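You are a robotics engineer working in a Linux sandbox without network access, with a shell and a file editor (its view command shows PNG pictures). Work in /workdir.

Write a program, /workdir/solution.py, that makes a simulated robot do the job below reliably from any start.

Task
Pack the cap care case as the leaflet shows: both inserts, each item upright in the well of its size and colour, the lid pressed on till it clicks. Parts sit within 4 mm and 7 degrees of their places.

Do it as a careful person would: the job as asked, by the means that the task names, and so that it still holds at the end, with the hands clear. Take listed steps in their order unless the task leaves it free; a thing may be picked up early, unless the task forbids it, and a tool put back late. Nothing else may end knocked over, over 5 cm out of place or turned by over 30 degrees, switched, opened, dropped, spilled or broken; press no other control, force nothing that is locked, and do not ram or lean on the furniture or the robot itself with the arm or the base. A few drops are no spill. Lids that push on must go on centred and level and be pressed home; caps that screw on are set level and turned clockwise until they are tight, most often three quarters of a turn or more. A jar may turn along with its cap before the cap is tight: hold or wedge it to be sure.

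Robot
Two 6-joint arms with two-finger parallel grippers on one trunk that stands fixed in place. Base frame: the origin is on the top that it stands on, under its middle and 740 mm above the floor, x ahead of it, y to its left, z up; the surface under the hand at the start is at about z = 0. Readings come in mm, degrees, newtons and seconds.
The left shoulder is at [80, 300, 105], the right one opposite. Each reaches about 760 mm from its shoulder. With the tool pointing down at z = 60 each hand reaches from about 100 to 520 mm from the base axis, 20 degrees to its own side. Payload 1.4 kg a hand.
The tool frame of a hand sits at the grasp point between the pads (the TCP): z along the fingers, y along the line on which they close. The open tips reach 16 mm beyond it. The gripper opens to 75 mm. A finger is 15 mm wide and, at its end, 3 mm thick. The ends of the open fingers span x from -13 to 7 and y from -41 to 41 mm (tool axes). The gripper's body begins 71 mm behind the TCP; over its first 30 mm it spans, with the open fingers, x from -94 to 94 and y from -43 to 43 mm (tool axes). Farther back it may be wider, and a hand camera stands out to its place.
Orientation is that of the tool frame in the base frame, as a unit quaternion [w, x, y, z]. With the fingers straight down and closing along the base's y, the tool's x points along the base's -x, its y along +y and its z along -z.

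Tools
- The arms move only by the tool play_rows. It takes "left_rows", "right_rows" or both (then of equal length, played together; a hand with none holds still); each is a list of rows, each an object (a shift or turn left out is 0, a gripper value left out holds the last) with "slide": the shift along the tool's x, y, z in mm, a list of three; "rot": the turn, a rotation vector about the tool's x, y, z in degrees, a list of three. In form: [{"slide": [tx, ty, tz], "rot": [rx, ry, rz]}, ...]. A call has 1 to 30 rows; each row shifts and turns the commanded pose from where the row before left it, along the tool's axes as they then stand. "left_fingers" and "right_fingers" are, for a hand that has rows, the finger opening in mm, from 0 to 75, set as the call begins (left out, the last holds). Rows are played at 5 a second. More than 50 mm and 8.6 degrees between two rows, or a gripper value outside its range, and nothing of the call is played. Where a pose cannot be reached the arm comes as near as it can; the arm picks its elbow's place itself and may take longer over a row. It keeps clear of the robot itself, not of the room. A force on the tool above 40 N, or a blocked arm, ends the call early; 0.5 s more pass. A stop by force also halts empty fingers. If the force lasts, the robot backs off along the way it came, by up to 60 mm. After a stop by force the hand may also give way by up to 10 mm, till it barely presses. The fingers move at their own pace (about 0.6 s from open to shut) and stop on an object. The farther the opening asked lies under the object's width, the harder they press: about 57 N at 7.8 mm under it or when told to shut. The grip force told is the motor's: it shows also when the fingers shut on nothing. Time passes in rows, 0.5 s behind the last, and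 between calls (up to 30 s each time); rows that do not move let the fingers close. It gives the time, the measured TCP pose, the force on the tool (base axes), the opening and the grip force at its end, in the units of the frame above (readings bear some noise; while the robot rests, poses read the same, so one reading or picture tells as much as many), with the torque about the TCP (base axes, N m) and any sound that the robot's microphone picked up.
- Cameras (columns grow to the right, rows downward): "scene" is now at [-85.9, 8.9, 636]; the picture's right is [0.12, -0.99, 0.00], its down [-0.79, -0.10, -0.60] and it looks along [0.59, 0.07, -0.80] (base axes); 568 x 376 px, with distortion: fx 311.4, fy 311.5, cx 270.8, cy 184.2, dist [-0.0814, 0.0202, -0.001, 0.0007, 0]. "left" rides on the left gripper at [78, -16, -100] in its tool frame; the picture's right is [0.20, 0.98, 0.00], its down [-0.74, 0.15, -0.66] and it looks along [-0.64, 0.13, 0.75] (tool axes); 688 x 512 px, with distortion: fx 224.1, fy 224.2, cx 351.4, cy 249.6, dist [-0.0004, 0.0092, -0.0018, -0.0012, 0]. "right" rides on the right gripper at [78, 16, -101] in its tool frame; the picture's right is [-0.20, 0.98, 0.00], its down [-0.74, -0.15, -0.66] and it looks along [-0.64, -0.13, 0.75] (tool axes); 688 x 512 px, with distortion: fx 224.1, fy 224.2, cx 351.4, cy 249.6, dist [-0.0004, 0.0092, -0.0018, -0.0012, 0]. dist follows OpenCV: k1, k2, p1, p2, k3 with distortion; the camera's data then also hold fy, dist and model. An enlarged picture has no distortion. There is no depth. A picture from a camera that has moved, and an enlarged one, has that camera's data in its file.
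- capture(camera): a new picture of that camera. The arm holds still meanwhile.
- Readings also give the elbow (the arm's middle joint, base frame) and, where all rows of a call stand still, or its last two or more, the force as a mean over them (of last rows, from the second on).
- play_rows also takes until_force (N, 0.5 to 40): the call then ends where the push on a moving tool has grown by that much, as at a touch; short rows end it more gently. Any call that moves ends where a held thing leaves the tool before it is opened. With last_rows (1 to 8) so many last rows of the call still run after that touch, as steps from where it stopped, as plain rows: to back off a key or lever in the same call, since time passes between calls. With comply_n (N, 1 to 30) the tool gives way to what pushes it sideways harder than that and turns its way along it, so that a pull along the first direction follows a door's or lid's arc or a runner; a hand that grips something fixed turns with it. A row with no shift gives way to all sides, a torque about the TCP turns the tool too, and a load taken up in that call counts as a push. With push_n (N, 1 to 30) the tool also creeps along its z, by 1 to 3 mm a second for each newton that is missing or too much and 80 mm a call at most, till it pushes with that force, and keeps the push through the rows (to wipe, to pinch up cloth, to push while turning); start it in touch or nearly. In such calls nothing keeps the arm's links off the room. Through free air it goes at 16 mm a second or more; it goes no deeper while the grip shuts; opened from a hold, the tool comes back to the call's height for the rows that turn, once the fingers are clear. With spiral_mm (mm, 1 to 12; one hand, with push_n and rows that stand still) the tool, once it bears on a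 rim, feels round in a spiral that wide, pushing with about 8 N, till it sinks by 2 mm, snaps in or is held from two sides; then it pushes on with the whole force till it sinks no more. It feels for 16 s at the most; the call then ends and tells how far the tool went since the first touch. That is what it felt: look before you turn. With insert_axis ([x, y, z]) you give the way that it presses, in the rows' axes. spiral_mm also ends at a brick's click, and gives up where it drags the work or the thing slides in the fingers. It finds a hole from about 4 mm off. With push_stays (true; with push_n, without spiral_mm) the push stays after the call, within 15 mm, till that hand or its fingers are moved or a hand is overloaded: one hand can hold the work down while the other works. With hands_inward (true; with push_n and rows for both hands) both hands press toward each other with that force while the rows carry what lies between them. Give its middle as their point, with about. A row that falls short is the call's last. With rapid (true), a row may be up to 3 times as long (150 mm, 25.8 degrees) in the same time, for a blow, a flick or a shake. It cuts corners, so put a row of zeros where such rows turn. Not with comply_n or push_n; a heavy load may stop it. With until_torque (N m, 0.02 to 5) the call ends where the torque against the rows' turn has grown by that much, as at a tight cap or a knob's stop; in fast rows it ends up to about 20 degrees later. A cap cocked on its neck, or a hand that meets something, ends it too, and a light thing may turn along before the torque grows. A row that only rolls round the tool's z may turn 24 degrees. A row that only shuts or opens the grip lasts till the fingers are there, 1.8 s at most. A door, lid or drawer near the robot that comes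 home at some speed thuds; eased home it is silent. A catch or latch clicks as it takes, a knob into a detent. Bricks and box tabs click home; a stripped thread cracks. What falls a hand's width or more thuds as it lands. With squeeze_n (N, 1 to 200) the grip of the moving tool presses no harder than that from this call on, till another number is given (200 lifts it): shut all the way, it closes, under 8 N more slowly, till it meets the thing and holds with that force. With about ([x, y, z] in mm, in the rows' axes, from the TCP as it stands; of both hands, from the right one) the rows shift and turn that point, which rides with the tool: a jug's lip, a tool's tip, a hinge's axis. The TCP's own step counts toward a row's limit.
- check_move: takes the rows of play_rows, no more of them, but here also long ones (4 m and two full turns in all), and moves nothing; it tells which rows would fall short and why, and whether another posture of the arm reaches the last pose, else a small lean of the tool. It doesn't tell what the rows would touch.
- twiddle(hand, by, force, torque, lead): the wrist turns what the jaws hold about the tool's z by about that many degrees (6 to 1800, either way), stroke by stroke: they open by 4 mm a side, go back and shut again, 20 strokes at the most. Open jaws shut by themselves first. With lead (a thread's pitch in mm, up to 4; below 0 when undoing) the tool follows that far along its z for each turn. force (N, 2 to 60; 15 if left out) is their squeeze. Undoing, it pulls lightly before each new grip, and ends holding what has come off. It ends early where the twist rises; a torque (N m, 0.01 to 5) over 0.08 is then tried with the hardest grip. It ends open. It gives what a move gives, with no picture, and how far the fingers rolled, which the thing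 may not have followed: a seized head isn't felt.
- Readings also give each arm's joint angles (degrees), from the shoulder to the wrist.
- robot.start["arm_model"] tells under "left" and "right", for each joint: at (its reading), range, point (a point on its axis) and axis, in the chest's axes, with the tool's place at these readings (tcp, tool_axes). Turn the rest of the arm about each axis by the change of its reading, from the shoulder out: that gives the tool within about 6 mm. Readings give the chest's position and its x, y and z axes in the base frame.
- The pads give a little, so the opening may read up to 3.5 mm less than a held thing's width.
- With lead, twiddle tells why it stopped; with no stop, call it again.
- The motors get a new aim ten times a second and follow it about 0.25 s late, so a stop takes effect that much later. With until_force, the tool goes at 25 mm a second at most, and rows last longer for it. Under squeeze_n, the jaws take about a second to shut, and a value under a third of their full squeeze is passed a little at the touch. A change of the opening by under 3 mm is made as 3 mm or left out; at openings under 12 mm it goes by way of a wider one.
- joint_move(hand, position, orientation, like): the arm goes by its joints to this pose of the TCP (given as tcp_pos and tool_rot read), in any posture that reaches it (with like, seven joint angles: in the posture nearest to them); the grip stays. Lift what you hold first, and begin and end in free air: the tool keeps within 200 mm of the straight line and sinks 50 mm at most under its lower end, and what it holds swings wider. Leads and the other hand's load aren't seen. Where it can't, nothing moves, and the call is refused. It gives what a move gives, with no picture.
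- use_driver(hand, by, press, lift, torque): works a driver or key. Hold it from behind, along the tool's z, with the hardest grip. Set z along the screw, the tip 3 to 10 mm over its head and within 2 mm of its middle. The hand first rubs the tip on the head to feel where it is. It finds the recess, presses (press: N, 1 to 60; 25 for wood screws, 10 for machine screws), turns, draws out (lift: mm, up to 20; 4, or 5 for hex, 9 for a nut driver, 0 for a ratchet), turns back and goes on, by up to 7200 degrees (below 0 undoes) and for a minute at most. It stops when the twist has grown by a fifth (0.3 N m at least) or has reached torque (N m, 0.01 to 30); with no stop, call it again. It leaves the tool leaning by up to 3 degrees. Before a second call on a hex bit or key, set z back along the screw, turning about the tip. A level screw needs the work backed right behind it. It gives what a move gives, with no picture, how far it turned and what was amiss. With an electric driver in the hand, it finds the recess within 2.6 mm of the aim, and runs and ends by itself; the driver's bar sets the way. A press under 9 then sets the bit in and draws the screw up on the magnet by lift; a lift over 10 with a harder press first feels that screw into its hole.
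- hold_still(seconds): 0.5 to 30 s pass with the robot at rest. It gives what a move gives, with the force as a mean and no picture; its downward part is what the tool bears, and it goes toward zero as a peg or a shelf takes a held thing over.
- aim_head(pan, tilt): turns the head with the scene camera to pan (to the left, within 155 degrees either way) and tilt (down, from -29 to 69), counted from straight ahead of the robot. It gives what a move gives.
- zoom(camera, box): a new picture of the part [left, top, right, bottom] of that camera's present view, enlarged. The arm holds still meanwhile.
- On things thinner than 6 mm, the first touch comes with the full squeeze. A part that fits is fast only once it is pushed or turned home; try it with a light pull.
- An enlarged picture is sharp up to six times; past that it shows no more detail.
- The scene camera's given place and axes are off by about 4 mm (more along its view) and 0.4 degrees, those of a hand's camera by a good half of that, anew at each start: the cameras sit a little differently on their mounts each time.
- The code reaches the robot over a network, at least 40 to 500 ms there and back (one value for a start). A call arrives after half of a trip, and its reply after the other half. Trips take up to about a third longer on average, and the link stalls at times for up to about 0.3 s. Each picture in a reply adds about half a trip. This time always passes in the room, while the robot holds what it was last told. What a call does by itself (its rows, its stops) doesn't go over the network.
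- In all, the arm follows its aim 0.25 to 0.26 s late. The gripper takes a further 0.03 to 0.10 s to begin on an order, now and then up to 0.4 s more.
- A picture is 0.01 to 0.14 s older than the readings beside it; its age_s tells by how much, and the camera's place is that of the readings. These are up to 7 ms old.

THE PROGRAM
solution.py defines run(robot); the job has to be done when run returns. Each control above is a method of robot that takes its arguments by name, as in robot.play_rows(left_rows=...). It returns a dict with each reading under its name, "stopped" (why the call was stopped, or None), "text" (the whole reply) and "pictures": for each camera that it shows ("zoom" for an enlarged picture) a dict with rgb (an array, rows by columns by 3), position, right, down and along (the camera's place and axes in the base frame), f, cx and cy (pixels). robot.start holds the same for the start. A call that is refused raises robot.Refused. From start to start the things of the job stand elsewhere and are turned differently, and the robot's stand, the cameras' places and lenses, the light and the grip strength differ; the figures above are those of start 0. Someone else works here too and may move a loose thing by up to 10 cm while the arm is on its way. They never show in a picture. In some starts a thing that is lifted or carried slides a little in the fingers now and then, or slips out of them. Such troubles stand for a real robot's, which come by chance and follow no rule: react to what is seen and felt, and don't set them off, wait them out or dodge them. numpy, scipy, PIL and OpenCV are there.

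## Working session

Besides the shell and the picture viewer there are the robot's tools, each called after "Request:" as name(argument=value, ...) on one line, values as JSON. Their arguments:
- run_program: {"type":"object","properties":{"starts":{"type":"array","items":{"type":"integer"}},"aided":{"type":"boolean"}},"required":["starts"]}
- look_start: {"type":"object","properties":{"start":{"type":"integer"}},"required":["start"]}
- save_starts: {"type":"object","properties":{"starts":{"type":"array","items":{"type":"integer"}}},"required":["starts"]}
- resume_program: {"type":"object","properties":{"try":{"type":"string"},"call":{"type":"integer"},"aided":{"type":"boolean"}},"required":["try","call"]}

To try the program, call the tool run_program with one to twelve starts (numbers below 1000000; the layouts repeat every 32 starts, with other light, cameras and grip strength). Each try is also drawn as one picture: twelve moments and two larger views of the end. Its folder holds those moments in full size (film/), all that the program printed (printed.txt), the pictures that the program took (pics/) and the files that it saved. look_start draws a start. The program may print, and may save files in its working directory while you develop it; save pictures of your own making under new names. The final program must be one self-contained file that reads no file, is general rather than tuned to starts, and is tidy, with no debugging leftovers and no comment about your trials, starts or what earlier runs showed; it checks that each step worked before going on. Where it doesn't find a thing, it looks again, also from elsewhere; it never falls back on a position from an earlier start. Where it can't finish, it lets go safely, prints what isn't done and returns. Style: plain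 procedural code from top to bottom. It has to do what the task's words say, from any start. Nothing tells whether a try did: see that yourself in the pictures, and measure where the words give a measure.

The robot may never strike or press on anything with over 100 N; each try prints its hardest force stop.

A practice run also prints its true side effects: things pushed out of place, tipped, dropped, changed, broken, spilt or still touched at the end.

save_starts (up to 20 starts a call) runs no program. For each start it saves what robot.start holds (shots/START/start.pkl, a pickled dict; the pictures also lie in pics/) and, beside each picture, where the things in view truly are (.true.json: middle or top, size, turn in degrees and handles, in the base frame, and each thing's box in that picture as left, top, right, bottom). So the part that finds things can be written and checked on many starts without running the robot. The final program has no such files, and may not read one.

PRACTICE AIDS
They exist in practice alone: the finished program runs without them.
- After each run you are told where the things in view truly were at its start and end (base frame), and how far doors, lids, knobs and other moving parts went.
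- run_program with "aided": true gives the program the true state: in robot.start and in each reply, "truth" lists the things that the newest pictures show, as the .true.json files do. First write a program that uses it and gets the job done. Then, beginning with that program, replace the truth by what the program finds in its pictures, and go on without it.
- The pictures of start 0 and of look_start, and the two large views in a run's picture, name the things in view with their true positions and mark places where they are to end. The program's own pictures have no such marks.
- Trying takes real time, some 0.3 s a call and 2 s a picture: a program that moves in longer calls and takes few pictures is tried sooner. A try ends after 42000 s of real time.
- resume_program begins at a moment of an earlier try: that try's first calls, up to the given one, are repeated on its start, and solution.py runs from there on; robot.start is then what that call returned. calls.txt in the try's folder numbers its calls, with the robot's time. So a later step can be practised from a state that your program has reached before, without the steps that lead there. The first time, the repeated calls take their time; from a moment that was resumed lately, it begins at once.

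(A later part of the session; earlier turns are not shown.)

```bash
cd /workdir; cat src/40_vision.py src/45_belief.py
```

```text
# ---------------------------------------------------------------- matching a thing to a picture


def pixels(view, points):
    """Where points, given in the camera's axes, appear in the picture."""
    depth = np.maximum(points[..., 2], 1.0)
    x, y = np.clip(points[..., 0] / depth, -2.5, 2.5), np.clip(points[..., 1] / depth, -2.5, 2.5)
    if 'dist' in view:
        k1, k2, p1, p2 = view['dist'][:4]
        r2 = x * x + y * y
        swell = 1 + k1 * r2 + k2 * r2 * r2
        x, y = x * swell + 2 * p1 * x * y + p2 * (r2 + 2 * x * x), y * swell + p1 * (r2 + 2 * y * y) + 2 * p2 * x * y
    return np.stack([view['cx'] + view['f'] * x, view['cy'] + view.get('fy', view['f']) * y], -1)


def probe(image, places):
    """The image's values at places between its pixels."""
    count = places.size // 2
    flat = np.zeros((count // 256 + 1, 256, 2), np.float32)
    flat.reshape(-1, 2)[:count] = places.reshape(-1, 2)
    values = cv2.remap(image, flat, None, cv2.INTER_LINEAR).reshape((-1,) + image.shape[2:])
    return values[:count].reshape(places.shape[:-1] + image.shape[2:])


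def blurred(view, blur):
    """The picture's tones (log of the colour, balanced on the table's wood), smoothed by so many pixels."""
    if blur not in view['tones']:
        view['tones'][blur] = np.log(cv2.GaussianBlur(view['image'], (0, 0), blur) + 20)
    return view['tones'][blur]


def hidden(points, eye, solids, shrink=0.4):
    """Whether the line of sight to each point passes through one of the solids."""
    out = np.zeros(len(points), bool)
    for planes in solids:
        start = points @ planes[:, :3].T - planes[:, 3] + shrink
        slope = (eye - points) @ planes[:, :3].T
        cross = -start / np.where(np.abs(slope) < 1e-9, 1e-9, slope)
        enter = np.where(slope <= -1e-9, cross, 0).max(1, initial=0)
        leave = np.where(slope > -1e-9, cross, 1).min(1, initial=1)
        out |= enter < leave
    return out


def features(view, shape, seen, blockers):
    """The edge points and colour spots of a shape that show when its pose in the camera's axes is seen."""
    back = inverse(seen)
    eye, table = back[:3, 3], shape['edges']
    core, along, across, face, other, contrast = (table[:, i:i + 3] for i in range(0, 18, 3))
    sight = unit(eye - core)
    first, second = (face * sight).sum(1), (other * sight).sum(1)
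    outline = (first > 0) != (second > 0)
    sideways = unit(np.cross(along, sight))
    sideways *= np.sign((sideways * across).sum(1))[:, None]
    across = np.where(outline[:, None], sideways, across)
    flat = (face * other).sum(1) > 0.9
    weight = np.where(outline, 1.0, table[:, 19]) * (np.maximum(first, second) > np.where(flat, 0.25, 0.0))
    rows = [np.c_[core + across * table[:, 18:19], along, across, contrast, weight, outline]]
    for radius, heights in shape['flanks']:
        swing = np.degrees(np.arccos(min(1.0, radius / max(norm(eye[:2]), 1e-6))))
        for sign in (-1, 1):
            normal = spin(2, sign * swing) @ unit(eye * [1, 1, 0])
            rest = np.tile([*UP, *normal, 0, 0, 0, 1, 1], (len(heights), 1))
            rows.append(np.c_[radius * normal + heights[:, None] * UP, rest])
    edges = np.vstack(rows)
    edges = np.c_[edges, np.arange(len(edges))][edges[:, 12] > 0]
    spots = shape['spots']
    spots = spots[(unit(eye - spots[:, :3]) * spots[:, 3:6]).sum(1) > 0.3]
    solids = [moved_planes(back, planes) for planes in blockers]
    found, total = [], 0
    for table in (edges, spots):
        table = table[~hidden(table[:, :3], eye, shape['solids'][shape['clear']:], shape['shrink'])]
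        total = total or max(len(table), 1)
        points = carry(seen, table[:, :3])
        free = (probe(view['free'], pixels(view, points)) > 0.99) & (points[:, 2] > 20)
        found.append(table[free & ~hidden(table[:, :3], eye, solids, -0.5)])
    edges, spots = found
    places = pixels(view, carry(seen, edges[:, :3]))
    run = pixels(view, carry(seen, edges[:, :3] + 0.1 * edges[:, 3:6])) - places
    normals = unit(run[:, ::-1] * [1, -1])
    away = pixels(view, carry(seen, edges[:, :3] + 0.1 * edges[:, 6:9])) - places
    normals *= np.sign((normals * away).sum(1))[:, None]
    return dict(points=edges[:, :3], across=edges[:, 6:9], contrast=edges[:, 9:12], weight=edges[:, 12],
                outline=edges[:, 13], index=edges[:, 14].astype(int), places=places, normals=normals, spots=spots, share=len(edges) / total)


def likeness(tones, wanted, side=False):
    """From 0 to 1: how well tones fit the wanted ones, allowing for shade and gloss."""
    gap = tones - wanted
    light = gap.mean(-1)
    gap = gap - light[..., None]
    hue = wanted - wanted.mean(-1, keepdims=True)
    strength = norm(hue)
    fade = (gap * unit(hue)).sum(-1)
    off = np.maximum((gap * gap).sum(-1) - fade ** 2, 0)
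    miss = (off / (0.085 + 0.1 * strength) ** 2 + (fade / (0.11 + 0.28 * strength)) ** 2
            + (light / (0.4 + 0.12 * side)) ** 2)
    return np.exp(-0.5 * miss)


def strength_of(change, contrast):
    """How strongly a change of tone looks like the edge: along its contrast where that is known."""
    return np.where(norm(contrast) > 0, (change * contrast).sum(-1), norm(change))


def match(view, marks, poses, blur):
    """A smooth score for each of many poses."""
    tones = blurred(view, blur)
    pick = slice(None, None, 1 + len(marks['points']) // 160)
    places = pixels(view, carry(poses, marks['points'][pick]))
    step = 1.2 * blur * marks['normals'][pick]
    change = strength_of(probe(tones, places + step) - probe(tones, places - step), marks['contrast'][pick])
    weight = marks['weight'][pick] * (probe(view['free'], places) > 0.99)
    score = (change / (np.abs(change) + 0.15) * weight).sum(1) / marks['weight'][pick].sum()
    return score + 0.5 * colour_fit(view, marks, poses, blur)


def colour_fit(view, marks, poses, blur):
    spots = marks['spots'][::1 + len(marks['spots']) // 80]
    if not len(spots):
        return 0.5
    tones = probe(blurred(view, min(blur, 1.4)), pixels(view, carry(poses, spots[:, :3])))
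    return (likeness(tones, spots[:, 6:], spots[:, 5] < 0.5).sum(-1) + 0.5) / (len(spots) + 1)


def find_edges(view, marks, reach):
    """For each edge point: how far along its normal the picture's edge lies, and how sure that is."""
    offsets = np.arange(-reach - 1.0, reach + 1.01, 0.5)
    line = marks['places'][:, None] + offsets[:, None] * marks['normals'][:, None]
    side = marks['normals'][:, None, ::-1] * [1, -1]
    profile = sum(probe(view['smooth'], line + k * side) for k in (-1, 0, 1)) / 3
    change = (profile[:, 2:] - profile[:, :-2]) / (profile.mean(1, keepdims=True) + 20)
    strength = strength_of(change, marks['contrast'][:, None])
    offsets = offsets[1:-1]
    peak = (strength[:, 1:-1] >= strength[:, :-2]) & (strength[:, 1:-1] > strength[:, 2:])
    best = np.argmax(strength[:, 1:-1] * peak * np.exp(-(offsets[1:-1] / reach) ** 2), 1) + 1
    rows = np.arange(len(best))
    before, top, after = strength[rows, best - 1], strength[rows, best], strength[rows, best + 1]
    good = peak[rows, best - 1] & (top > 0.012)
    shift = offsets[best] + good * 0.25 * (before - after) / np.minimum(before - 2 * top + after, -1e-9)
    return shift, good * top ** 2 / (top ** 2 + 0.035 ** 2)


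def slopes(view, marks, seen):
    """How each edge point moves along its normal with a step of the pose, or as the outline swells."""
    shifted = np.concatenate([carry(seen @ nudge(0.01 * np.eye(6)), marks['points']),
                              carry(seen, marks['points'] + 0.01 * marks['across'] * marks['outline'][:, None])[None]])
    return ((pixels(view, shifted) - marks['places']) * marks['normals']).sum(-1).T / 0.01


def locate(view, name, guess, spread, blockers=()):
    """Fit a thing's pose in the camera's axes, from a guess whose steps have the covariance spread.

    Gives the pose, the information matrix of the picture alone and a quality from 0 to 1, or None.
    """
    shape, seen = SHAPES[name], guess
    marks = features(view, shape, seen, blockers)
    if len(marks['points']) < 12:
        return None
    root = np.linalg.cholesky(spread + 1e-8 * np.eye(6))
    doubt = np.percentile(norm(slopes(view, marks, seen)[:, :6] @ root), 80)
    random = np.random.default_rng(0)
    steps, width = np.zeros((1, 6)), 1.2
    while doubt * width > 1.0:
        count = 900 if len(steps) == 1 and doubt > 5 else 240
        steps = np.vstack([steps, steps[np.arange(count) % len(steps)] + width * random.normal(size=(count, 6))])
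        blur = 2.8 if doubt * width > 8 else 1.4 if doubt * width > 2.5 else 0.8
        score = match(view, marks, guess @ nudge(steps @ root.T), blur) - 0.002 * (steps ** 2).sum(1)
        steps, width = steps[np.argsort(-score)[:5]], width * 0.45
        seen = guess @ nudge(root @ steps[0])
    prior = np.zeros((7, 7))
    prior[:6, :6] = np.linalg.inv(spread + 1e-8 * np.eye(6))
    prior[6, 6] = 1 / (0.08 + 0.2 * seen[2, 3] / view['f']) ** 2
    for reach in (4.0, 3.0, 2.0, 2.0):
        marks = features(view, shape, seen, blockers)
        if len(marks['points']) < 12:
            return None
        shift, sure = find_edges(view, marks, reach)
        slope = slopes(view, marks, seen)
        so_far, step = np.append(step_of(inverse(guess) @ seen), 0), np.zeros(7)
        for tight in (reach, reach / 2, reach / 2.5, reach / 2.5):
            miss = shift - slope @ step
            weight = sure * marks['weight'] / (1 + (miss / tight) ** 2) ** 2
            weight = weight / (0.4 ** 2 * (1 + weight.sum() / 40))
            information = slope.T @ (slope * weight[:, None])
            step = np.linalg.solve(information + prior, slope.T @ (weight * shift) - prior @ so_far)
        evidence, start = slope.T @ (weight * shift), seen
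        seen = seen @ nudge(step[:6])
    swell = information[:6, 6] / (information[6, 6] + prior[6, 6])
    met = sure * np.exp(-0.5 * (miss / (0.7 + 0.15 * view['f'] / seen[2, 3])) ** 2)
    spans = [np.linalg.det(marks['normals'].T @ (marks['normals'] * (marks['weight'] * part)[:, None])) for part in (met, 1)]
    support = np.sqrt(max(spans[0], 0) / (spans[1] + 1))
    colour = float(colour_fit(view, marks, seen, 0.8))
    return dict(seen=seen, start=start, information=information[:6, :6] - np.outer(swell, information[6, :6]),
                evidence=evidence[:6] - swell * evidence[6], support=support, colour=colour, share=marks['share'],
                quality=support * colour ** 0.5, grade=support * colour ** (0.2 * ('case' not in name)), marks=marks, miss=miss, shift=shift, weight=weight, slope=slope)


# ---------------------------------------------------------------- where everything is
#
# One Kalman filter holds the errors of the cameras' seats, of the arms' readings and of each thing's pose.
# An arm has: offsets of six joints, sag of four, the seat of its base, play at the tool, the seat of its camera.

PLAY = np.array([0.9, 0.9, 0.7, 0.18, 0.18, 0.18])
ARM_DOUBT = np.r_[1.5, 2, 2, 2.5, 2.5, 2.5, 0.15, 0.15, 0.5, 0.5, 4, 4, 3, 0.3, 0.3, 0.5, PLAY, 1.5, 1.5, 2, 0.2, 0.2, 0.2]
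SCENE_DOUBT = np.array([3, 3, 5, 0.35, 0.35, 0.35])
HEAD, HEAD_CAMERA = np.array([-160.0, 0.0, 694.0]), pose([91, 0, 25], [[0, 0, 1], [-1, 0, 0], [0, -1, 0]])
SIZES = {'scene': 6, 'left': 28, 'right': 28, **{name: 6 for name in SHAPES}}
SLOTS = {name: slice(end - SIZES[name], end) for name, end in zip(SIZES, itertools.accumulate(SIZES.values()))}
STATES = sum(SIZES.values())


def picture_pose(picture):
    axes = np.array([picture['right'], picture['down'], picture['along']], float).T
    return pose(picture['position'], Rotation.from_matrix(axes).as_matrix())


def new_job(robot):
    """All that the program keeps: readings, commands, and what it believes about the table."""
    start = robot.start
    doubt = np.r_[SCENE_DOUBT, ARM_DOUBT, ARM_DOUBT, np.zeros(6 * len(SHAPES))]
    job = SimpleNamespace(robot=robot, reply=start, errors=np.zeros(STATES), cov=np.diag(doubt ** 2), frames={}, parents={},
                          lenses=start['pictures'], aims={}, joints={}, mounts={}, gains={}, openings={}, walls=[], packed=[], mishaps=[], last_seen={})
    for hand in HANDS:
        job.aims[hand] = tool_read(start, hand)
        job.joints[hand] = joints_of(hand, job.aims[hand])
        job.mounts[hand] = inverse(job.aims[hand]) @ picture_pose(start['pictures'][hand])
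        job.openings[hand] = start[hand + '_opening']
    return job


def base_seat(hand, errors):
    return pose(arm_base(hand)) @ nudge(errors[..., 10:16]) @ pose(-arm_base(hand))


def true_links(job, hand, joints, errors=None):
    """Where the links and the tool truly are when the joints read so."""
    errors = job.errors[SLOTS[hand]] if errors is None else errors
    bent = joints + errors[..., :6]
    bent[..., 1:5] += errors[..., 6:10] * gravity(hand, joints)
    seat = base_seat(hand, errors)
    frames = [seat @ frame for frame in links(hand, bent)]
    return frames[:-1] + [frames[-1] @ nudge(errors[..., 16:22])]


def true_tool(job, hand):
    return true_links(job, hand, job.joints[hand])[-1]


def joints_for(job, hand, tools):
    """What the joints have to read for the tool truly to stand at these poses."""
    errors = job.errors[SLOTS[hand]]
    bent = joints_of(hand, inverse(base_seat(hand, errors)) @ tools @ inverse(nudge(errors[16:22])))
    joints = bent - errors[:6]
    joints[..., 1:5] -= errors[6:10] * gravity(hand, joints)
    return joints


def whereabouts(job, name):
    """The pose of a thing or of a hand's camera, and how it steps in its own axes with each error."""
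    if name is None:
        return np.eye(4), np.zeros((6, STATES))
    errors = job.errors[SLOTS[name]]
    if name in HANDS:
        trials = errors + 0.01 * np.eye(29, 28, -1)
        frames = true_links(job, name, job.joints[name], trials)[-1] @ job.mounts[name] @ nudge(trials[:, 22:])
        slope = np.zeros((6, STATES))
        slope[:, SLOTS[name]] = step_of(inverse(frames[0]) @ frames[1:]).T / 0.01
        return frames[0], slope
    parent, slope = whereabouts(job, job.parents[name])
    frame = job.frames[name] @ nudge(errors)
    slope = adjoint(inverse(frame)) @ slope
    slope[:, SLOTS[name]] += np.eye(6)
    return parent @ frame, slope


def where(job, name):
    if name is None:
        return np.eye(4)
    if name in HANDS:
        return true_tool(job, name) @ job.mounts[name] @ nudge(job.errors[SLOTS[name]][22:])
    return where(job, job.parents[name]) @ job.frames[name] @ nudge(job.errors[SLOTS[name]])


def camera_of(job, view):
    if view['camera'] in HANDS:
        return whereabouts(job, view['camera'])
    slope = np.zeros((6, STATES))
    slope[:, SLOTS['scene']] = np.eye(6)
    return view['pose'] @ nudge(job.errors[SLOTS['scene']]), slope


def sighting(job, view, name):
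    """A thing's expected pose in the camera's axes, and how that steps with each error."""
    (camera, camera_slope), (frame, slope) = camera_of(job, view), whereabouts(job, name)
    seen = inverse(camera) @ frame
    return seen, slope - adjoint(inverse(seen)) @ camera_slope


def doubt_of(frame, shift, turn, height=0.15, lean=0.05):
    """The covariance, in a thing's own axes, of shifts and turns on the table and of small ones off it."""
    both = np.kron(np.eye(2), frame[:3, :3])
    return both.T @ np.diag([shift, shift, height, lean, lean, turn]) ** 2 @ both


def believe(job, name, frame, spread, parent=None):
    """Start afresh on a thing: its pose in the base frame, how doubtful that is, and what it rides on."""
    slot = SLOTS[name]
    job.frames[name], job.parents[name] = inverse(where(job, parent)) @ frame, parent
    job.errors[slot] = job.cov[slot, :] = job.cov[:, slot] = 0
    job.cov[slot, slot] = spread


def hand_over(job, name, parent):
    """Let a thing ride on another parent from now on; all that is known of it stays."""
    (frame, slope), (base, base_slope) = whereabouts(job, name), whereabouts(job, parent)
    local, change = inverse(base) @ frame, np.eye(STATES)
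    change[SLOTS[name]] = slope - adjoint(inverse(local)) @ base_slope
    job.cov = change @ job.cov @ change.T
    job.frames[name], job.parents[name], job.errors[SLOTS[name]] = local, parent, 0


def loosen(job, name, spread):
    job.cov[SLOTS[name], SLOTS[name]] += spread


def insist(job, slope, miss, doubt):
    """Take into the filter that some measures, which step so with the errors, are greater by so much."""
    gain = job.cov @ slope.T @ np.linalg.inv(slope @ job.cov @ slope.T + np.diag(np.square(doubt)))
    job.errors = job.errors + gain @ miss
    job.cov = job.cov - gain @ slope @ job.cov


def turn_round(job, name):
    """Give a thing's own axes half a turn; all that is known of it stays."""
    slot, half = SLOTS[name], standing(0, 0, 180)
    signs = np.ones(STATES)
    signs[slot] = (-1, -1, 1, -1, -1, 1)
    job.frames[name] = job.frames[name] @ half
    job.errors, job.cov = job.errors * signs, job.cov * np.outer(signs, signs)


def note_joints(job, hand, tool):
    """Take a new reading; the farther the arm went, the less of its play is still known."""
    joints = joints_of(hand, tool)
    keep = np.exp(-np.abs(joints - job.joints[hand]).sum() / 6)
    play = np.arange(STATES)[SLOTS[hand]][16:22]
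    job.joints[hand] = joints
    job.errors[play] *= keep
    job.cov[play, :] *= keep
    job.cov[:, play] *= keep
    job.cov[play, play] += (1 - keep ** 2) * PLAY ** 2


def arm_solids(job, hand, lens=True):
    frames = true_links(job, hand, job.joints[hand])
    parts = hand_solids(job.openings[hand]) + lens * [box_planes((64, -34, -126), (102, 34, -88))]
    return [moved_planes(frames[link], box) for link, box in LINK_BOXES] + [moved_planes(frames[-1], part) for part in parts]


def blockers_of(job, view, name, seen):
    """The solids, in the camera's axes, that may hide a part of a thing seen so."""
    back = inverse(camera_of(job, view)[0])
    if 'robot' not in view:
        view['robot'] = [moved_planes(back, planes) for planes in view['arms']]
    solids = list(view['robot'])
    middle = carry(seen, [SHAPES[name]['middle']])[0]
    for other in job.frames:
        if other == name or other == 'case lid':
            continue
        frame, shape = back @ where(job, other), SHAPES[other]
        centre = carry(frame, [shape['middle']])[0]
        nearest = middle * np.clip(centre @ middle / (middle @ middle), 0, 1)
        if norm(centre - nearest) < shape['extent'] + SHAPES[name]['extent']:
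            solids += [moved_planes(frame, planes) for planes in shape['solids']]
    return solids


def measure(job, view, name, loose=0.0):
    """Fit a thing to a picture near where it is expected; loose is the covariance of a chance displacement."""
    guess, slope = sighting(job, view, name)
    spread = slope @ job.cov @ slope.T + loose + np.diag([0.3, 0.3, 0.3, 0.1, 0.1, 0.1]) ** 2
    return locate(view, name, guess, spread, blockers_of(job, view, name, guess))


def learn(job, view, name, fit, loose=0.0):
    """Take a fit into the filter. Where it contradicts the filter, the thing is taken to have been displaced."""
    turn = np.degrees(0.15 / SHAPES[name]['extent'])
    floor = np.linalg.inv(np.eye(6) + fit['information'] @ np.diag([0.12, 0.12, 0.12, turn, turn, turn]) ** 2)
    information, evidence = floor @ fit['information'], floor @ fit['evidence']
    guess, slope = sighting(job, view, name)
    gap = step_of(inverse(guess) @ fit['seen'])
    surprise = gap @ np.linalg.solve(np.eye(6) + information @ slope @ job.cov @ slope.T, information @ gap)
    if surprise > 22:
        loosen(job, name, loose)
    before = job.errors.copy()
    for _ in range(2):
        guess, slope = sighting(job, view, name)
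        gain = job.cov @ slope.T @ np.linalg.inv(np.eye(6) + information @ slope @ job.cov @ slope.T)
        miss = step_of(inverse(guess) @ fit['start']) + slope @ (job.errors - before)
        job.errors = before + gain @ (evidence + information @ miss)
    job.cov -= gain @ information @ slope @ job.cov
    job.cov = (job.cov + job.cov.T) / 2
    return surprise


def table_grid(step, centre=None, radius=None):
    """Points on the table within the robot's reach, or round a centre."""
    low, high = ((-50, -900), (740, 900)) if centre is None else (centre[:2] - radius, centre[:2] + radius)
    x, y = np.meshgrid(np.arange(low[0], high[0], step), np.arange(low[1], high[1], step), indexing='ij')
    return np.stack([x, y, 0 * x], -1)


def solids_of(job, names):
    return [moved_planes(where(job, name), planes) for name in names for planes in SHAPES[name]['solids']]


def shown(job, view, points):
    """Where points of the base frame appear in a view, and whether they lie within it."""
    local = carry(inverse(camera_of(job, view)[0]), points)
    places = pixels(view, local)
    return places, (probe(view['free'], places) > 0.99) & (local[..., 2] > 20)


def bare_points(job, view, points):
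    """Which of these points of the table a view shows with nothing known in the way, and where."""
    places, inside = shown(job, view, points)
    solids = view['arms'] + job.walls + solids_of(job, job.frames)
    if 'care case' in job.frames:
        solids.append(moved_planes(where(job, 'care case'), box_planes((-153, -98, 0), (153, 98, 18))))
    inside[inside] = ~hidden(points[inside] + UP, camera_of(job, view)[0][:3, 3], solids, -4)
    return places, inside


def wood_gains(job, view):
    """The factors, pixel by pixel, that bring the table's wood to its standard colour; the last ones where none shows."""
    points = table_grid(11).reshape(-1, 3)
    points = points[(points[:, 0] > 0) & (np.abs(points[:, 1]) < 830)]
    places, bare = bare_points(job, view, points)
    tones = np.log(probe(view['rgb'], places[bare]) + 5.0)
    warmth = tones[:, 0] - tones[:, 2]
    wood = (warmth > 0.25) & (warmth < 1.2) & (np.abs(tones[:, 0] - tones[:, 1] - 0.38 * warmth) < 0.15)
    if wood.sum() < 40:
        return job.gains.get(view['camera'], 1.0)
    wood &= np.abs(warmth - np.percentile(warmth[wood], 70)) < 0.15
    usual = np.median(tones[wood], 0)
    job.gains[view['camera']] = np.array(COLOURS['wood']) / (np.exp(usual) - 5)
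    rows, columns = view['rgb'].shape[:2]
    cells = np.stack(np.meshgrid(np.linspace(0, columns, 16), np.linspace(0, rows, 12)), -1)
    reach = 55 * view['f'] / norm(points[bare][wood] - view['pose'][:3, 3])
    weights = np.exp(-0.5 * (norm(cells[:, :, None] - places[bare][wood]) / reach) ** 2)
    shade = weights @ np.clip((tones[wood] - usual).mean(1), -0.7, 0.4) / (weights.sum(-1) + 1)
    return job.gains[view['camera']] * cv2.resize(np.exp(-0.8 * shade), (columns, rows))[..., None]


def view_of(job, camera, picture):
    """A picture made ready for matching."""
    view = {key: picture[key] for key in ('f', 'fy', 'cx', 'cy', 'dist', 'rgb') if key in picture}
    view.update(camera=camera, pose=picture_pose(picture), tones={})
    if camera in HANDS:
        note_joints(job, camera, view['pose'] @ inverse(job.mounts[camera]))
    view['free'] = np.pad(np.ones(np.subtract(picture['rgb'].shape[:2], 6), np.float32), 3)
    view['arms'] = arm_solids(job, 'left', camera != 'left') + arm_solids(job, 'right', camera != 'right') + STAND
    view['image'] = (picture['rgb'] * wood_gains(job, view)).astype(np.float32)
    view['smooth'] = cv2.GaussianBlur(view['image'], (0, 0), 0.7)
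    return view


def look_all(job, camera):
    return view_of(job, camera, job.robot.capture(camera=camera)['pictures'][camera])


def enlarge(job, camera, place, power):
    """A view of the camera's picture round a place in it, enlarged so many times."""
    size = np.array(job.lenses[camera]['rgb'].shape[1::-1], float)
    half = size / 2 / np.clip(power, 1.02, 6)
    middle = np.clip(place, half, size - half)
    reply = job.robot.zoom(camera=camera, box=[*(middle - half).tolist(), *(middle + half).tolist()])
    return view_of(job, camera, reply['pictures']['zoom'])


def look(job, camera, point, radius):
    """A view that shows so many mm round a point; the head turns to it."""
    lens = job.lenses[camera]
    if camera in HANDS:
        frame = where(job, camera)
    else:
        toward = point - HEAD
        pan = np.degrees(np.arctan2(toward[1], toward[0]))
        tilt = min(68.0, np.degrees(np.arctan2(-toward[2], norm(toward[:2]))) + 2)
        job.robot.aim_head(pan=float(pan), tilt=float(tilt))
        frame = pose(HEAD, spin(2, pan) @ spin(1, tilt)) @ HEAD_CAMERA
    local = carry(inverse(frame), [point])[0]
    return enlarge(job, camera, pixels(lens, local), len(lens['rgb']) / 2 * local[2] / (lens['f'] * radius))
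```

```bash
cd /workdir; cat src/50_find.py src/55_clear.py src/60_move.py
```

```text
# ---------------------------------------------------------------- finding things


def tones_at(job, view, points, blur=1.4):
    """The tones that a view shows at points of the base frame, and whether they lie in it."""
    places, inside = shown(job, view, points)
    return probe(blurred(view, blur), places), inside


def taken(job, name, points, margin=5):
    """Whether points of the table lie under some other thing."""
    out = np.zeros(len(points), bool)
    for other in set(job.frames) - {name, 'leaflet', 'pen rack'}:
        shape, local = SHAPES[other], np.abs(carry(inverse(where(job, other)), points))
        out |= (local[:, 0] < shape['a'] + margin) & (local[:, 1] < (shape['b'] or shape['a']) + margin)
    return out


def colour_score(job, view, name, poses, step):
    """How well a view shows a thing's colours at each of these poses, and other colours round its top."""
    shape = SHAPES[name]
    height, a, b, colour = shape['patch']
    spots = shape['spots'][::1 + len(shape['spots']) // 45]
    tones, inside = tones_at(job, view, carry(poses, spots[:, :3]))
    eye = carry(inverse(poses), [camera_of(job, view)[0][:3, 3]])
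    facing = inside & ((unit(eye - spots[:, :3]) * spots[:, 3:6]).sum(-1) > 0.3)
    score = (likeness(tones, spots[:, 6:], spots[:, 5] < 0.5) * facing).sum(1) / (facing.sum(1) + 2)
    for grow, sign in ((-1, 0.5), (1.5, -0.7)):
        points = contour(a + grow * step, b and b + grow * step, (a + b) / 5)[0] + height * UP
        tones, inside = tones_at(job, view, carry(poses, points))
        score += sign * (likeness(tones, tone(colour)) * inside).sum(1) / (inside.sum(1) + 2)
    return score


def prospects(job, view, name, rest, centre, radius):
    """The likeliest poses, with their scores, of a thing that rests so: one for each blob of its colour."""
    shape = SHAPES[name]
    height, a, b, colour = shape['patch']
    size, level = min(a, b or a), (height + rest[2, 3]) * UP
    step = float(np.clip(size / 5, 3, 7))
    grid = table_grid(step, centre, radius)
    tones, inside = tones_at(job, view, grid + level)
    like = likeness(tones, tone(colour)) * inside
    blob = cv2.GaussianBlur(like, (0, 0), 0.45 * size / step) - 0.7 * cv2.GaussianBlur(like, (0, 0), 1.6 * max(a, b) / step)
    cells = grid.reshape(-1, 3)[np.argsort(-blob.ravel())[:min(4000, (blob > 0.05).sum())]]
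    solids = view['arms'] + job.walls + solids_of(job, set(job.frames) - {name, 'case lid'})
    cells = cells[~hidden(cells + level, camera_of(job, view)[0][:3, 3], solids, 3) & ~taken(job, name, cells)]
    yaws = np.arange(-12, 13, 4) if name == 'leaflet' else np.arange(0, shape['period'] or 1, np.clip(500 / max(a, b), 6, 20))
    found = []
    while len(cells) and len(found) < (3 if name in BAYS else 10):
        distance = norm(cells - cells[0])
        near = cells[distance < 5.5 * step]
        poses = (standing(near[:, :1], near[:, 1:2], yaws) @ rest).reshape(-1, 4, 4)
        score = colour_score(job, view, name, poses, step)
        found.append((score.max(), poses[np.argmax(score)], view, rest))
        cells = cells[distance >= max(5.5 * step, size)]
    return found


def find(job, views, name, rests=(np.eye(4),), centre=None, radius=None):
    """The sightings of a thing in some views, best first, as (quality, pose in the base frame, view)."""
    shape, found = SHAPES[name], []
    options = [option for view in views for rest in rests for option in prospects(job, view, name, rest, centre, radius)]
    for score, frame, view, rest in sorted(options, key=lambda option: -option[0])[:8]:
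        for turn in (0, 180) if name in BAYS else (0,):
            guess = frame @ standing(0, 0, turn)
            believe(job, name, guess, doubt_of(guess, 2 + shape['extent'] / 25, 4 if shape['extent'] > 60 else 10 * bool(shape['period'])))
            fit = measure(job, view, name)
            if fit:
                camera = camera_of(job, view)[0]
                seen = camera @ fit['seen'] @ inverse(rest)
                sight = seen[:3, 3] - camera[:3, 3]
                x, y, _ = seen[:3, 3] - sight * seen[2, 3] / min(sight[2], -1)
                found.append((fit['quality'] * min(1, 0.4 + fit['share']), standing(x, y, yaw_of(seen)) @ rest, view, score, fit))
            del job.frames[name]
        if found and max(sight[0] for sight in found) > 0.7:
            break
    return sorted(found, key=lambda sight: -sight[0])


def wood_map(job, views, grid):
    """For points of the table: above zero where the views show wood, below where they show something else."""
    points = grid.reshape(-1, 3)
    score, count = np.zeros(len(points)), np.zeros(len(points))
    for view in views:
        places, bare = bare_points(job, view, points)
        tones = probe(blurred(view, 1.4), places[bare])
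        warmth = tones[:, 0] - tones[:, 2]
        score[bare] += np.clip(np.minimum(warmth - 0.39, 0.17 - np.abs(tones[:, 0] - tones[:, 1] - 0.38 * warmth)) / 0.08, -1, 1)
        count[bare] += 1
    return (score / np.maximum(count, 1)).reshape(grid.shape[:-1])


def find_walls(job, views):
    """The walls stand where the table's wood ends, ahead and to either side."""
    job.walls, grid = [], table_grid(5, np.zeros(3), 1000)[200:]
    score, xs, ys = wood_map(job, views, grid), grid[:, 0, 0], grid[0, :, 1]
    score[taken(job, None, grid.reshape(-1, 3), -5).reshape(score.shape)] = 1
    across = score[xs < 600].sum(0)
    right, left = ys[::-1][np.argmax(np.cumsum(across[::-1]))], ys[np.argmax(np.cumsum(across))]
    back = xs[np.argmax(np.cumsum(score[:, (ys > right) & (ys < left)].sum(1)))]
    job.walls = [box_planes((back, -1500, -50), (1500, 1500, 1000)), box_planes((-500, -1500, -50), (1500, right, 1000)),
                 box_planes((-500, left, -50), (1500, 1500, 1000))]


def label_side(job, view):
    """A view's vote on whether the case's label is at the side taken for its front; the better it shows a side, the louder."""
    frame, eye = where(job, 'care case'), camera_of(job, view)[0][:3, 3]
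    side = -np.sign(carry(inverse(frame), [eye])[0, 1])
    xs = np.r_[np.linspace(-48, 48, 25), np.linspace(-140, -70, 12), np.linspace(70, 140, 12)]
    points = carry(frame, [(x, -side * 99.5, z) for z in (6, 9, 12) for x in xs])
    places, inside = shown(job, view, points)
    inside &= ~hidden(points, eye, solids_of(job, job.frames) + view['arms'], 0)
    light, label = probe(blurred(view, 0.8), places)[:, 0], np.abs(np.tile(xs, 3)) < 60
    if min((inside & label).sum(), (inside & ~label).sum()) < 20:
        return 0.0
    along, up = unit(places[24] - places[0]), places[2 * len(xs) + 12] - places[12]
    contrast = np.percentile(light[inside & label], 75) - np.percentile(light[inside & ~label], 75)
    return side * (along[0] * up[1] - along[1] * up[0]) ** 2 * np.clip(contrast - 0.25, -0.25, 0.25)


def settle(job, name, frame):
    """Believe that a thing rests on the table about where it was seen."""
    believe(job, name, frame, doubt_of(frame, 5, 3))


def observe(job, view, names, least=0.5):
    """Refine what is believed of these things from a view; gives those that it confirmed."""
    confirmed = []
    for name in names:
        fit = measure(job, view, name) if in_sight(job, view, name) else None
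        if fit and fit['quality'] > least and fit['share'] > 0.3:
            learn(job, view, name, fit, doubt_of(where(job, name), 2, 2))
            confirmed.append(name)
    return confirmed


def in_sight(job, view, name):
    return name in job.frames and shown(job, view, carry(where(job, name), [SHAPES[name]['middle']]))[1][0]


# ---------------------------------------------------------------- keeping clear

PARK = np.array([0.0, -35, 80, 20, 90, 0])
CRUISE = np.array([0.0, -10, 80, 78, 90, 0])
WIDE_BERTH = 22.0
# What a hand keeps off on its own arm: the link, the ends of a rod in it, and the rod's radius.
OWN_BODY = [(0, (0, 0, -105), (0, 0, -35), 58), (1, (0, -15, 0), (0, 15, 0), 41), (1, (0, 0, 0), (0, 0, 264), 45)]


def other_hand(hand):
    return 'left' if hand == 'right' else 'right'


def parked(job, hand):
    return norm(tool_of(hand, job.joints[hand])[:3, 3] - tool_of(hand, PARK)[:3, 3]) < 45


def bounded(planes):
    """A solid with the middle and the half sizes of a box round it."""
    centre = np.linalg.lstsq(planes[:, :3], planes[:, 3], rcond=None)[0]
    reach = planes[:, 3] - planes[:, :3] @ centre
    return planes, centre, np.minimum(0.5 * reach @ np.abs(planes[:, :3]), 1.75 * reach.max())


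def obstacles(job, hand, without=()):
    """All that a hand has to keep clear of, with the other arm parked."""
    other = other_hand(hand)
    frames = links(other, job.joints[other] if parked(job, other) else PARK)
    solids = [moved_planes(frames[link], box) for link, box in LINK_BOXES]
    solids += STAND + job.walls + solids_of(job, set(job.frames) - set(without))
    return [bounded(planes) for planes in solids]


def gaps_of(points, radii, solids, enough=40.0):
    """For each set of balls: the narrowest gap between them and the solids, up to what is enough."""
    flat, sizes = points.reshape(-1, 3), np.broadcast_to(radii, points.shape[:-1]).ravel()
    gaps = np.full(len(flat), enough)
    if len(flat):
        low, high = flat.min(0) - sizes.max() - enough, flat.max(0) + sizes.max() + enough
        for planes, centre, half in solids:
            if (centre + half > low).all() and (centre - half < high).all():
                near = np.flatnonzero(flat[:, 2] - sizes < centre[2] + half[2] + enough)
                for axis in (1, 0):
                    near = near[np.abs(flat[near, axis] - centre[axis]) - sizes[near] < half[axis] + enough]
                gaps[near] = np.minimum(gaps[near], (planes[:, :3] @ flat[near].T - planes[:, 3:]).max(0) - sizes[near])
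    return gaps.reshape(points.shape[:-1]).min(-1)


def clearance(job, hand, joints, balls, solids):
    """The narrowest gap round an arm, and round the balls that ride with its tool, for many sets of joint angles."""
    frames = true_links(job, hand, joints)
    groups = [(frames[-1], balls)] + list(zip(frames, LINK_BALLS))
    points = np.concatenate([carry(frame, group[:, :3]) for frame, group in groups], -2)
    radii = np.concatenate([group[:, 3] for _, group in groups])
    gaps = np.minimum(gaps_of(points, radii, solids), (points[..., 2] - radii).min(-1))
    for link, low, high, radius in OWN_BODY:
        local = carry(inverse(frames[link]) @ frames[-1], balls[:, :3])
        gaps = np.minimum(gaps, (norm(local - np.clip(local, low, high)) - np.minimum(balls[:, 3], 9)).min(-1) - radius)
    return gaps


def body_balls(name):
    """A thing's outside as balls in its own axes."""
    shape = SHAPES[name]
    if name in ITEMS:
        ring = contour(shape['a'], shape['b'], 8)[0]
        points = np.vstack([ring + z * UP for z in np.linspace(0, shape['height'], 7)] + [np.zeros((1, 3))])
        return np.c_[points, np.zeros(len(points))]
    a, b, top = (72, 92, INSERT_TOP) if name in BAYS else (154, 99, LID_TOP)
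    points = [contour(a, b, 9)[0] + z * UP for z in np.linspace(0, top, 2 + int(top / 30))]
    points.append([(x, y, z) for x in (-a, a) for y in (-b, b) for z in (0, top)])
    points.append([(x, y, 0 if name in BAYS else top - 2) for x in np.arange(12 - a, a, 12) for y in np.arange(12 - b, b, 12)][::1 if name in BAYS else 5])
    points = np.vstack(points)
    return np.c_[points, np.zeros(len(points))]


def loaded_balls(hand, opening, name, grip):
    """The hand and a thing that it holds with the tool posed so in the thing's axes; a leaning grip may creep straight."""
    body, lean = body_balls(name), np.degrees(np.arcsin(grip[2, 1]))
    straight = pose(grip[:3, 3]) @ nudge(np.r_[0, 0, 0, lean * unit(np.cross(UP, grip[:3, 1]))]) @ pose(rot=grip[:3, :3])
    bodies = [np.c_[carry(inverse(way), body[:, :3]), body[:, 3]] for way in (grip, straight)[:1 + (abs(lean) > 4)]]
    return np.vstack([hand_balls(hand, opening), *bodies])


def workable(hand, joints):
    """Degrees to spare in the joints; none where the wrist would come back over the arm's base."""
    wrist = carry(inverse(links(hand, joints)[0]) @ links(hand, joints)[4], np.zeros((1, 3)))[..., 0, 0]
    return np.minimum(slack(joints), wrist - 50)


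def route(job, hand, start, goal, balls, solids):
    """Joint angles to pass on a free way from start to goal, the goal included; None if none is found."""
    random = np.random.default_rng(len(job.packed))
    ends = np.array([start, goal])
    marks = np.array([[0, 0, 0], [84, 0, -107], [-95, 0, -70], [0, 60, 0]])
    end_gaps, end_places = clearance(job, hand, ends, balls, solids), tool_of(hand, ends)[:, :3, 3]

    def passable(joints, berth):
        away = norm(tool_of(hand, joints)[:, None, :3, 3] - end_places)
        wanted = np.minimum(berth, (np.minimum(end_gaps, 0.8 * end_gaps) - 0.5 + berth / 120 * away).min(1))
        return (clearance(job, hand, joints, balls, solids) >= wanted) & (workable(hand, joints) > min(2, workable(hand, ends).min() - 1))

    for berth, count in ((WIDE_BERTH, 30), (WIDE_BERTH / 2, 120), (WIDE_BERTH / 4, 300)):
        nodes = [ends]
        for end in ends:
            tool = tool_of(hand, end)
            nodes.append(joints_of(hand, pose(np.outer((20, 40, 70, 100), UP)) @ tool))
            nodes.append(joints_of(hand, tool @ pose(np.outer((-25, -50, -90), UP))))
            high = np.r_[end[0], CRUISE[1:5], end[5]]
            nodes.append(np.linspace(end, high, 5)[1:])
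            toward = end + (high - end) * random.uniform(0, 1, (count, 1)) ** 2
            nodes.append(toward + random.normal(size=(count, 6)) * [14, 14, 16, 22, 14, 25] * random.uniform(0.1, 1.2, (count, 1)))
        between = np.linspace(start, goal, count)
        between[:, 1:5] += (CRUISE + random.normal(size=(count, 6)) * 14 - between)[:, 1:5] * random.uniform(0.3, 1.2, (count, 1))
        nodes = np.vstack(nodes + [between])
        nodes = nodes[(np.arange(len(nodes)) < 2) | passable(nodes, berth)]
        places = carry(tool_of(hand, nodes), marks)
        lengths = np.maximum(norm(places[:, None] - places).max(-1), 2.5 * np.abs(nodes[:, None] - nodes).max(-1))
        costs, tried = lengths + 40, set()
        while len(tried) < 5 * count:
            before = dijkstra(costs, indices=0, return_predecessors=True)[1]
            if before[1] < 0:
                break
            way = [1]
            while way[0]:
                way.insert(0, before[way[0]])
            for i, j in zip(way, way[1:]):
                if (i, j) not in tried:
                    tried.add((i, j))
                    line = np.linspace(nodes[i], nodes[j], int(lengths[i, j] / max(berth / 2, 7)) + 3)[1:-1]
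                    if not (passable(line[::4], berth).all() and passable(line, berth).all()):
                        costs[i, j] = costs[j, i] = 0
                        costs[:, [i, j]] += 20 * (costs[:, [i, j]] > 0)
                        break
            else:
                return nodes[way[1:]]
    return None


# ---------------------------------------------------------------- moving


def take_reply(job, reply):
    job.reply = reply
    for hand in HANDS:
        note_joints(job, hand, tool_read(reply, hand))
        job.openings[hand] = reply[hand + '_opening']


def play(job, hand, aims, **options):
    """Command the tool through these poses; false if the robot stopped on the way or fell short.

    job.aims keeps the commanded axes, in which rows count, and the place that the tool has truly got to.
    """
    if 'fingers' in options:
        options[hand + '_fingers'] = float(np.clip(options.pop('fingers'), 0, 75))
    for first in range(0, len(aims), 30):
        rows, last = [], job.aims[hand]
        for aim in aims[first:first + 30]:
            step = step_of(inverse(last) @ aim).round(1)
            rows.append(dict(slide=step[:3].tolist(), rot=step[3:].tolist()))
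            last = last @ nudge(step)
        take_reply(job, job.robot.play_rows(**{hand + '_rows': rows}, **options))
        miss = step_of(inverse(last) @ tool_read(job.reply, hand))
        job.aims[hand] = last @ nudge(np.r_[miss[:3], miss[3:] * (0.2 if norm(miss[3:]) < 3 else 1)])
        if job.reply['stopped'] or norm(miss[:3]) > 25 or norm(miss[3:]) > 10:
            return False
    return True


def glide(job, hand, tools, pace, **options):
    """Take the tool in straight lines through these true poses, by so many mm a row."""
    aims, read = [job.aims[hand]], tool_of(hand, job.joints[hand])
    for goal in tool_of(hand, joints_for(job, hand, np.reshape(tools, (-1, 4, 4)))):
        step = step_of(inverse(read) @ goal)
        count = int(max(norm(step[:3]) / pace, norm(step[3:]) / 4)) + 1
        aims += list(aims[-1] @ nudge(np.outer(np.arange(1, count + 1) / count, step)))
        read = goal
    return play(job, hand, aims[1:], **options)


def follow(job, hand, waypoints, **options):
    """Go by the joints through these joint angles, slowing down at each."""
    aims, last = [], joints_of(hand, job.aims[hand])
    for joints in waypoints:
        count = len(joint_line(hand, last, joints)) + 2
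        shares = np.cumsum(np.r_[0.35, 0.7, np.ones(max(count - 3, 0)), 0.7, 0.25])
        aims += list(tool_of(hand, last + np.outer(shares / shares[-1], joints - last)))
        last = joints
    return play(job, hand, aims, **options)


def held_balls(job, hand, opening):
    for name in job.frames:
        if job.parents[name] == hand:
            return loaded_balls(hand, opening, name, inverse(where(job, name)) @ true_tool(job, hand)), [name]
    return hand_balls(hand, opening), []


def travel(job, hand, goal, berth=0.0, **options):
    """Take an arm along a free way to these joint angles, with the other one parked.

    With a berth, it stops short of them where the gap round it falls under that.
    """
    if goal is not PARK and not park(job, other_hand(hand)):
        return False
    balls, held = held_balls(job, hand, max(job.openings[hand], options.get('fingers', 0)))
    solids = obstacles(job, hand, held)
    way = route(job, hand, job.joints[hand], goal, balls, solids)
    if way is not None and berth:
        line = np.concatenate([np.linspace(a, b, 41)[1:] for a, b in zip([job.joints[hand], *way], way)])
        away = norm(tool_of(hand, line)[:, :3, 3] - tool_of(hand, goal)[:3, 3])
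        last = np.flatnonzero((clearance(job, hand, line, balls, solids) > berth) | (away > 90)).max(initial=0)
        way = [*way[:last // 40], line[last]]
    return way is not None and follow(job, hand, way, **options)


def park(job, *hands):
    return all([parked(job, hand) or travel(job, hand, PARK) for hand in hands])
```

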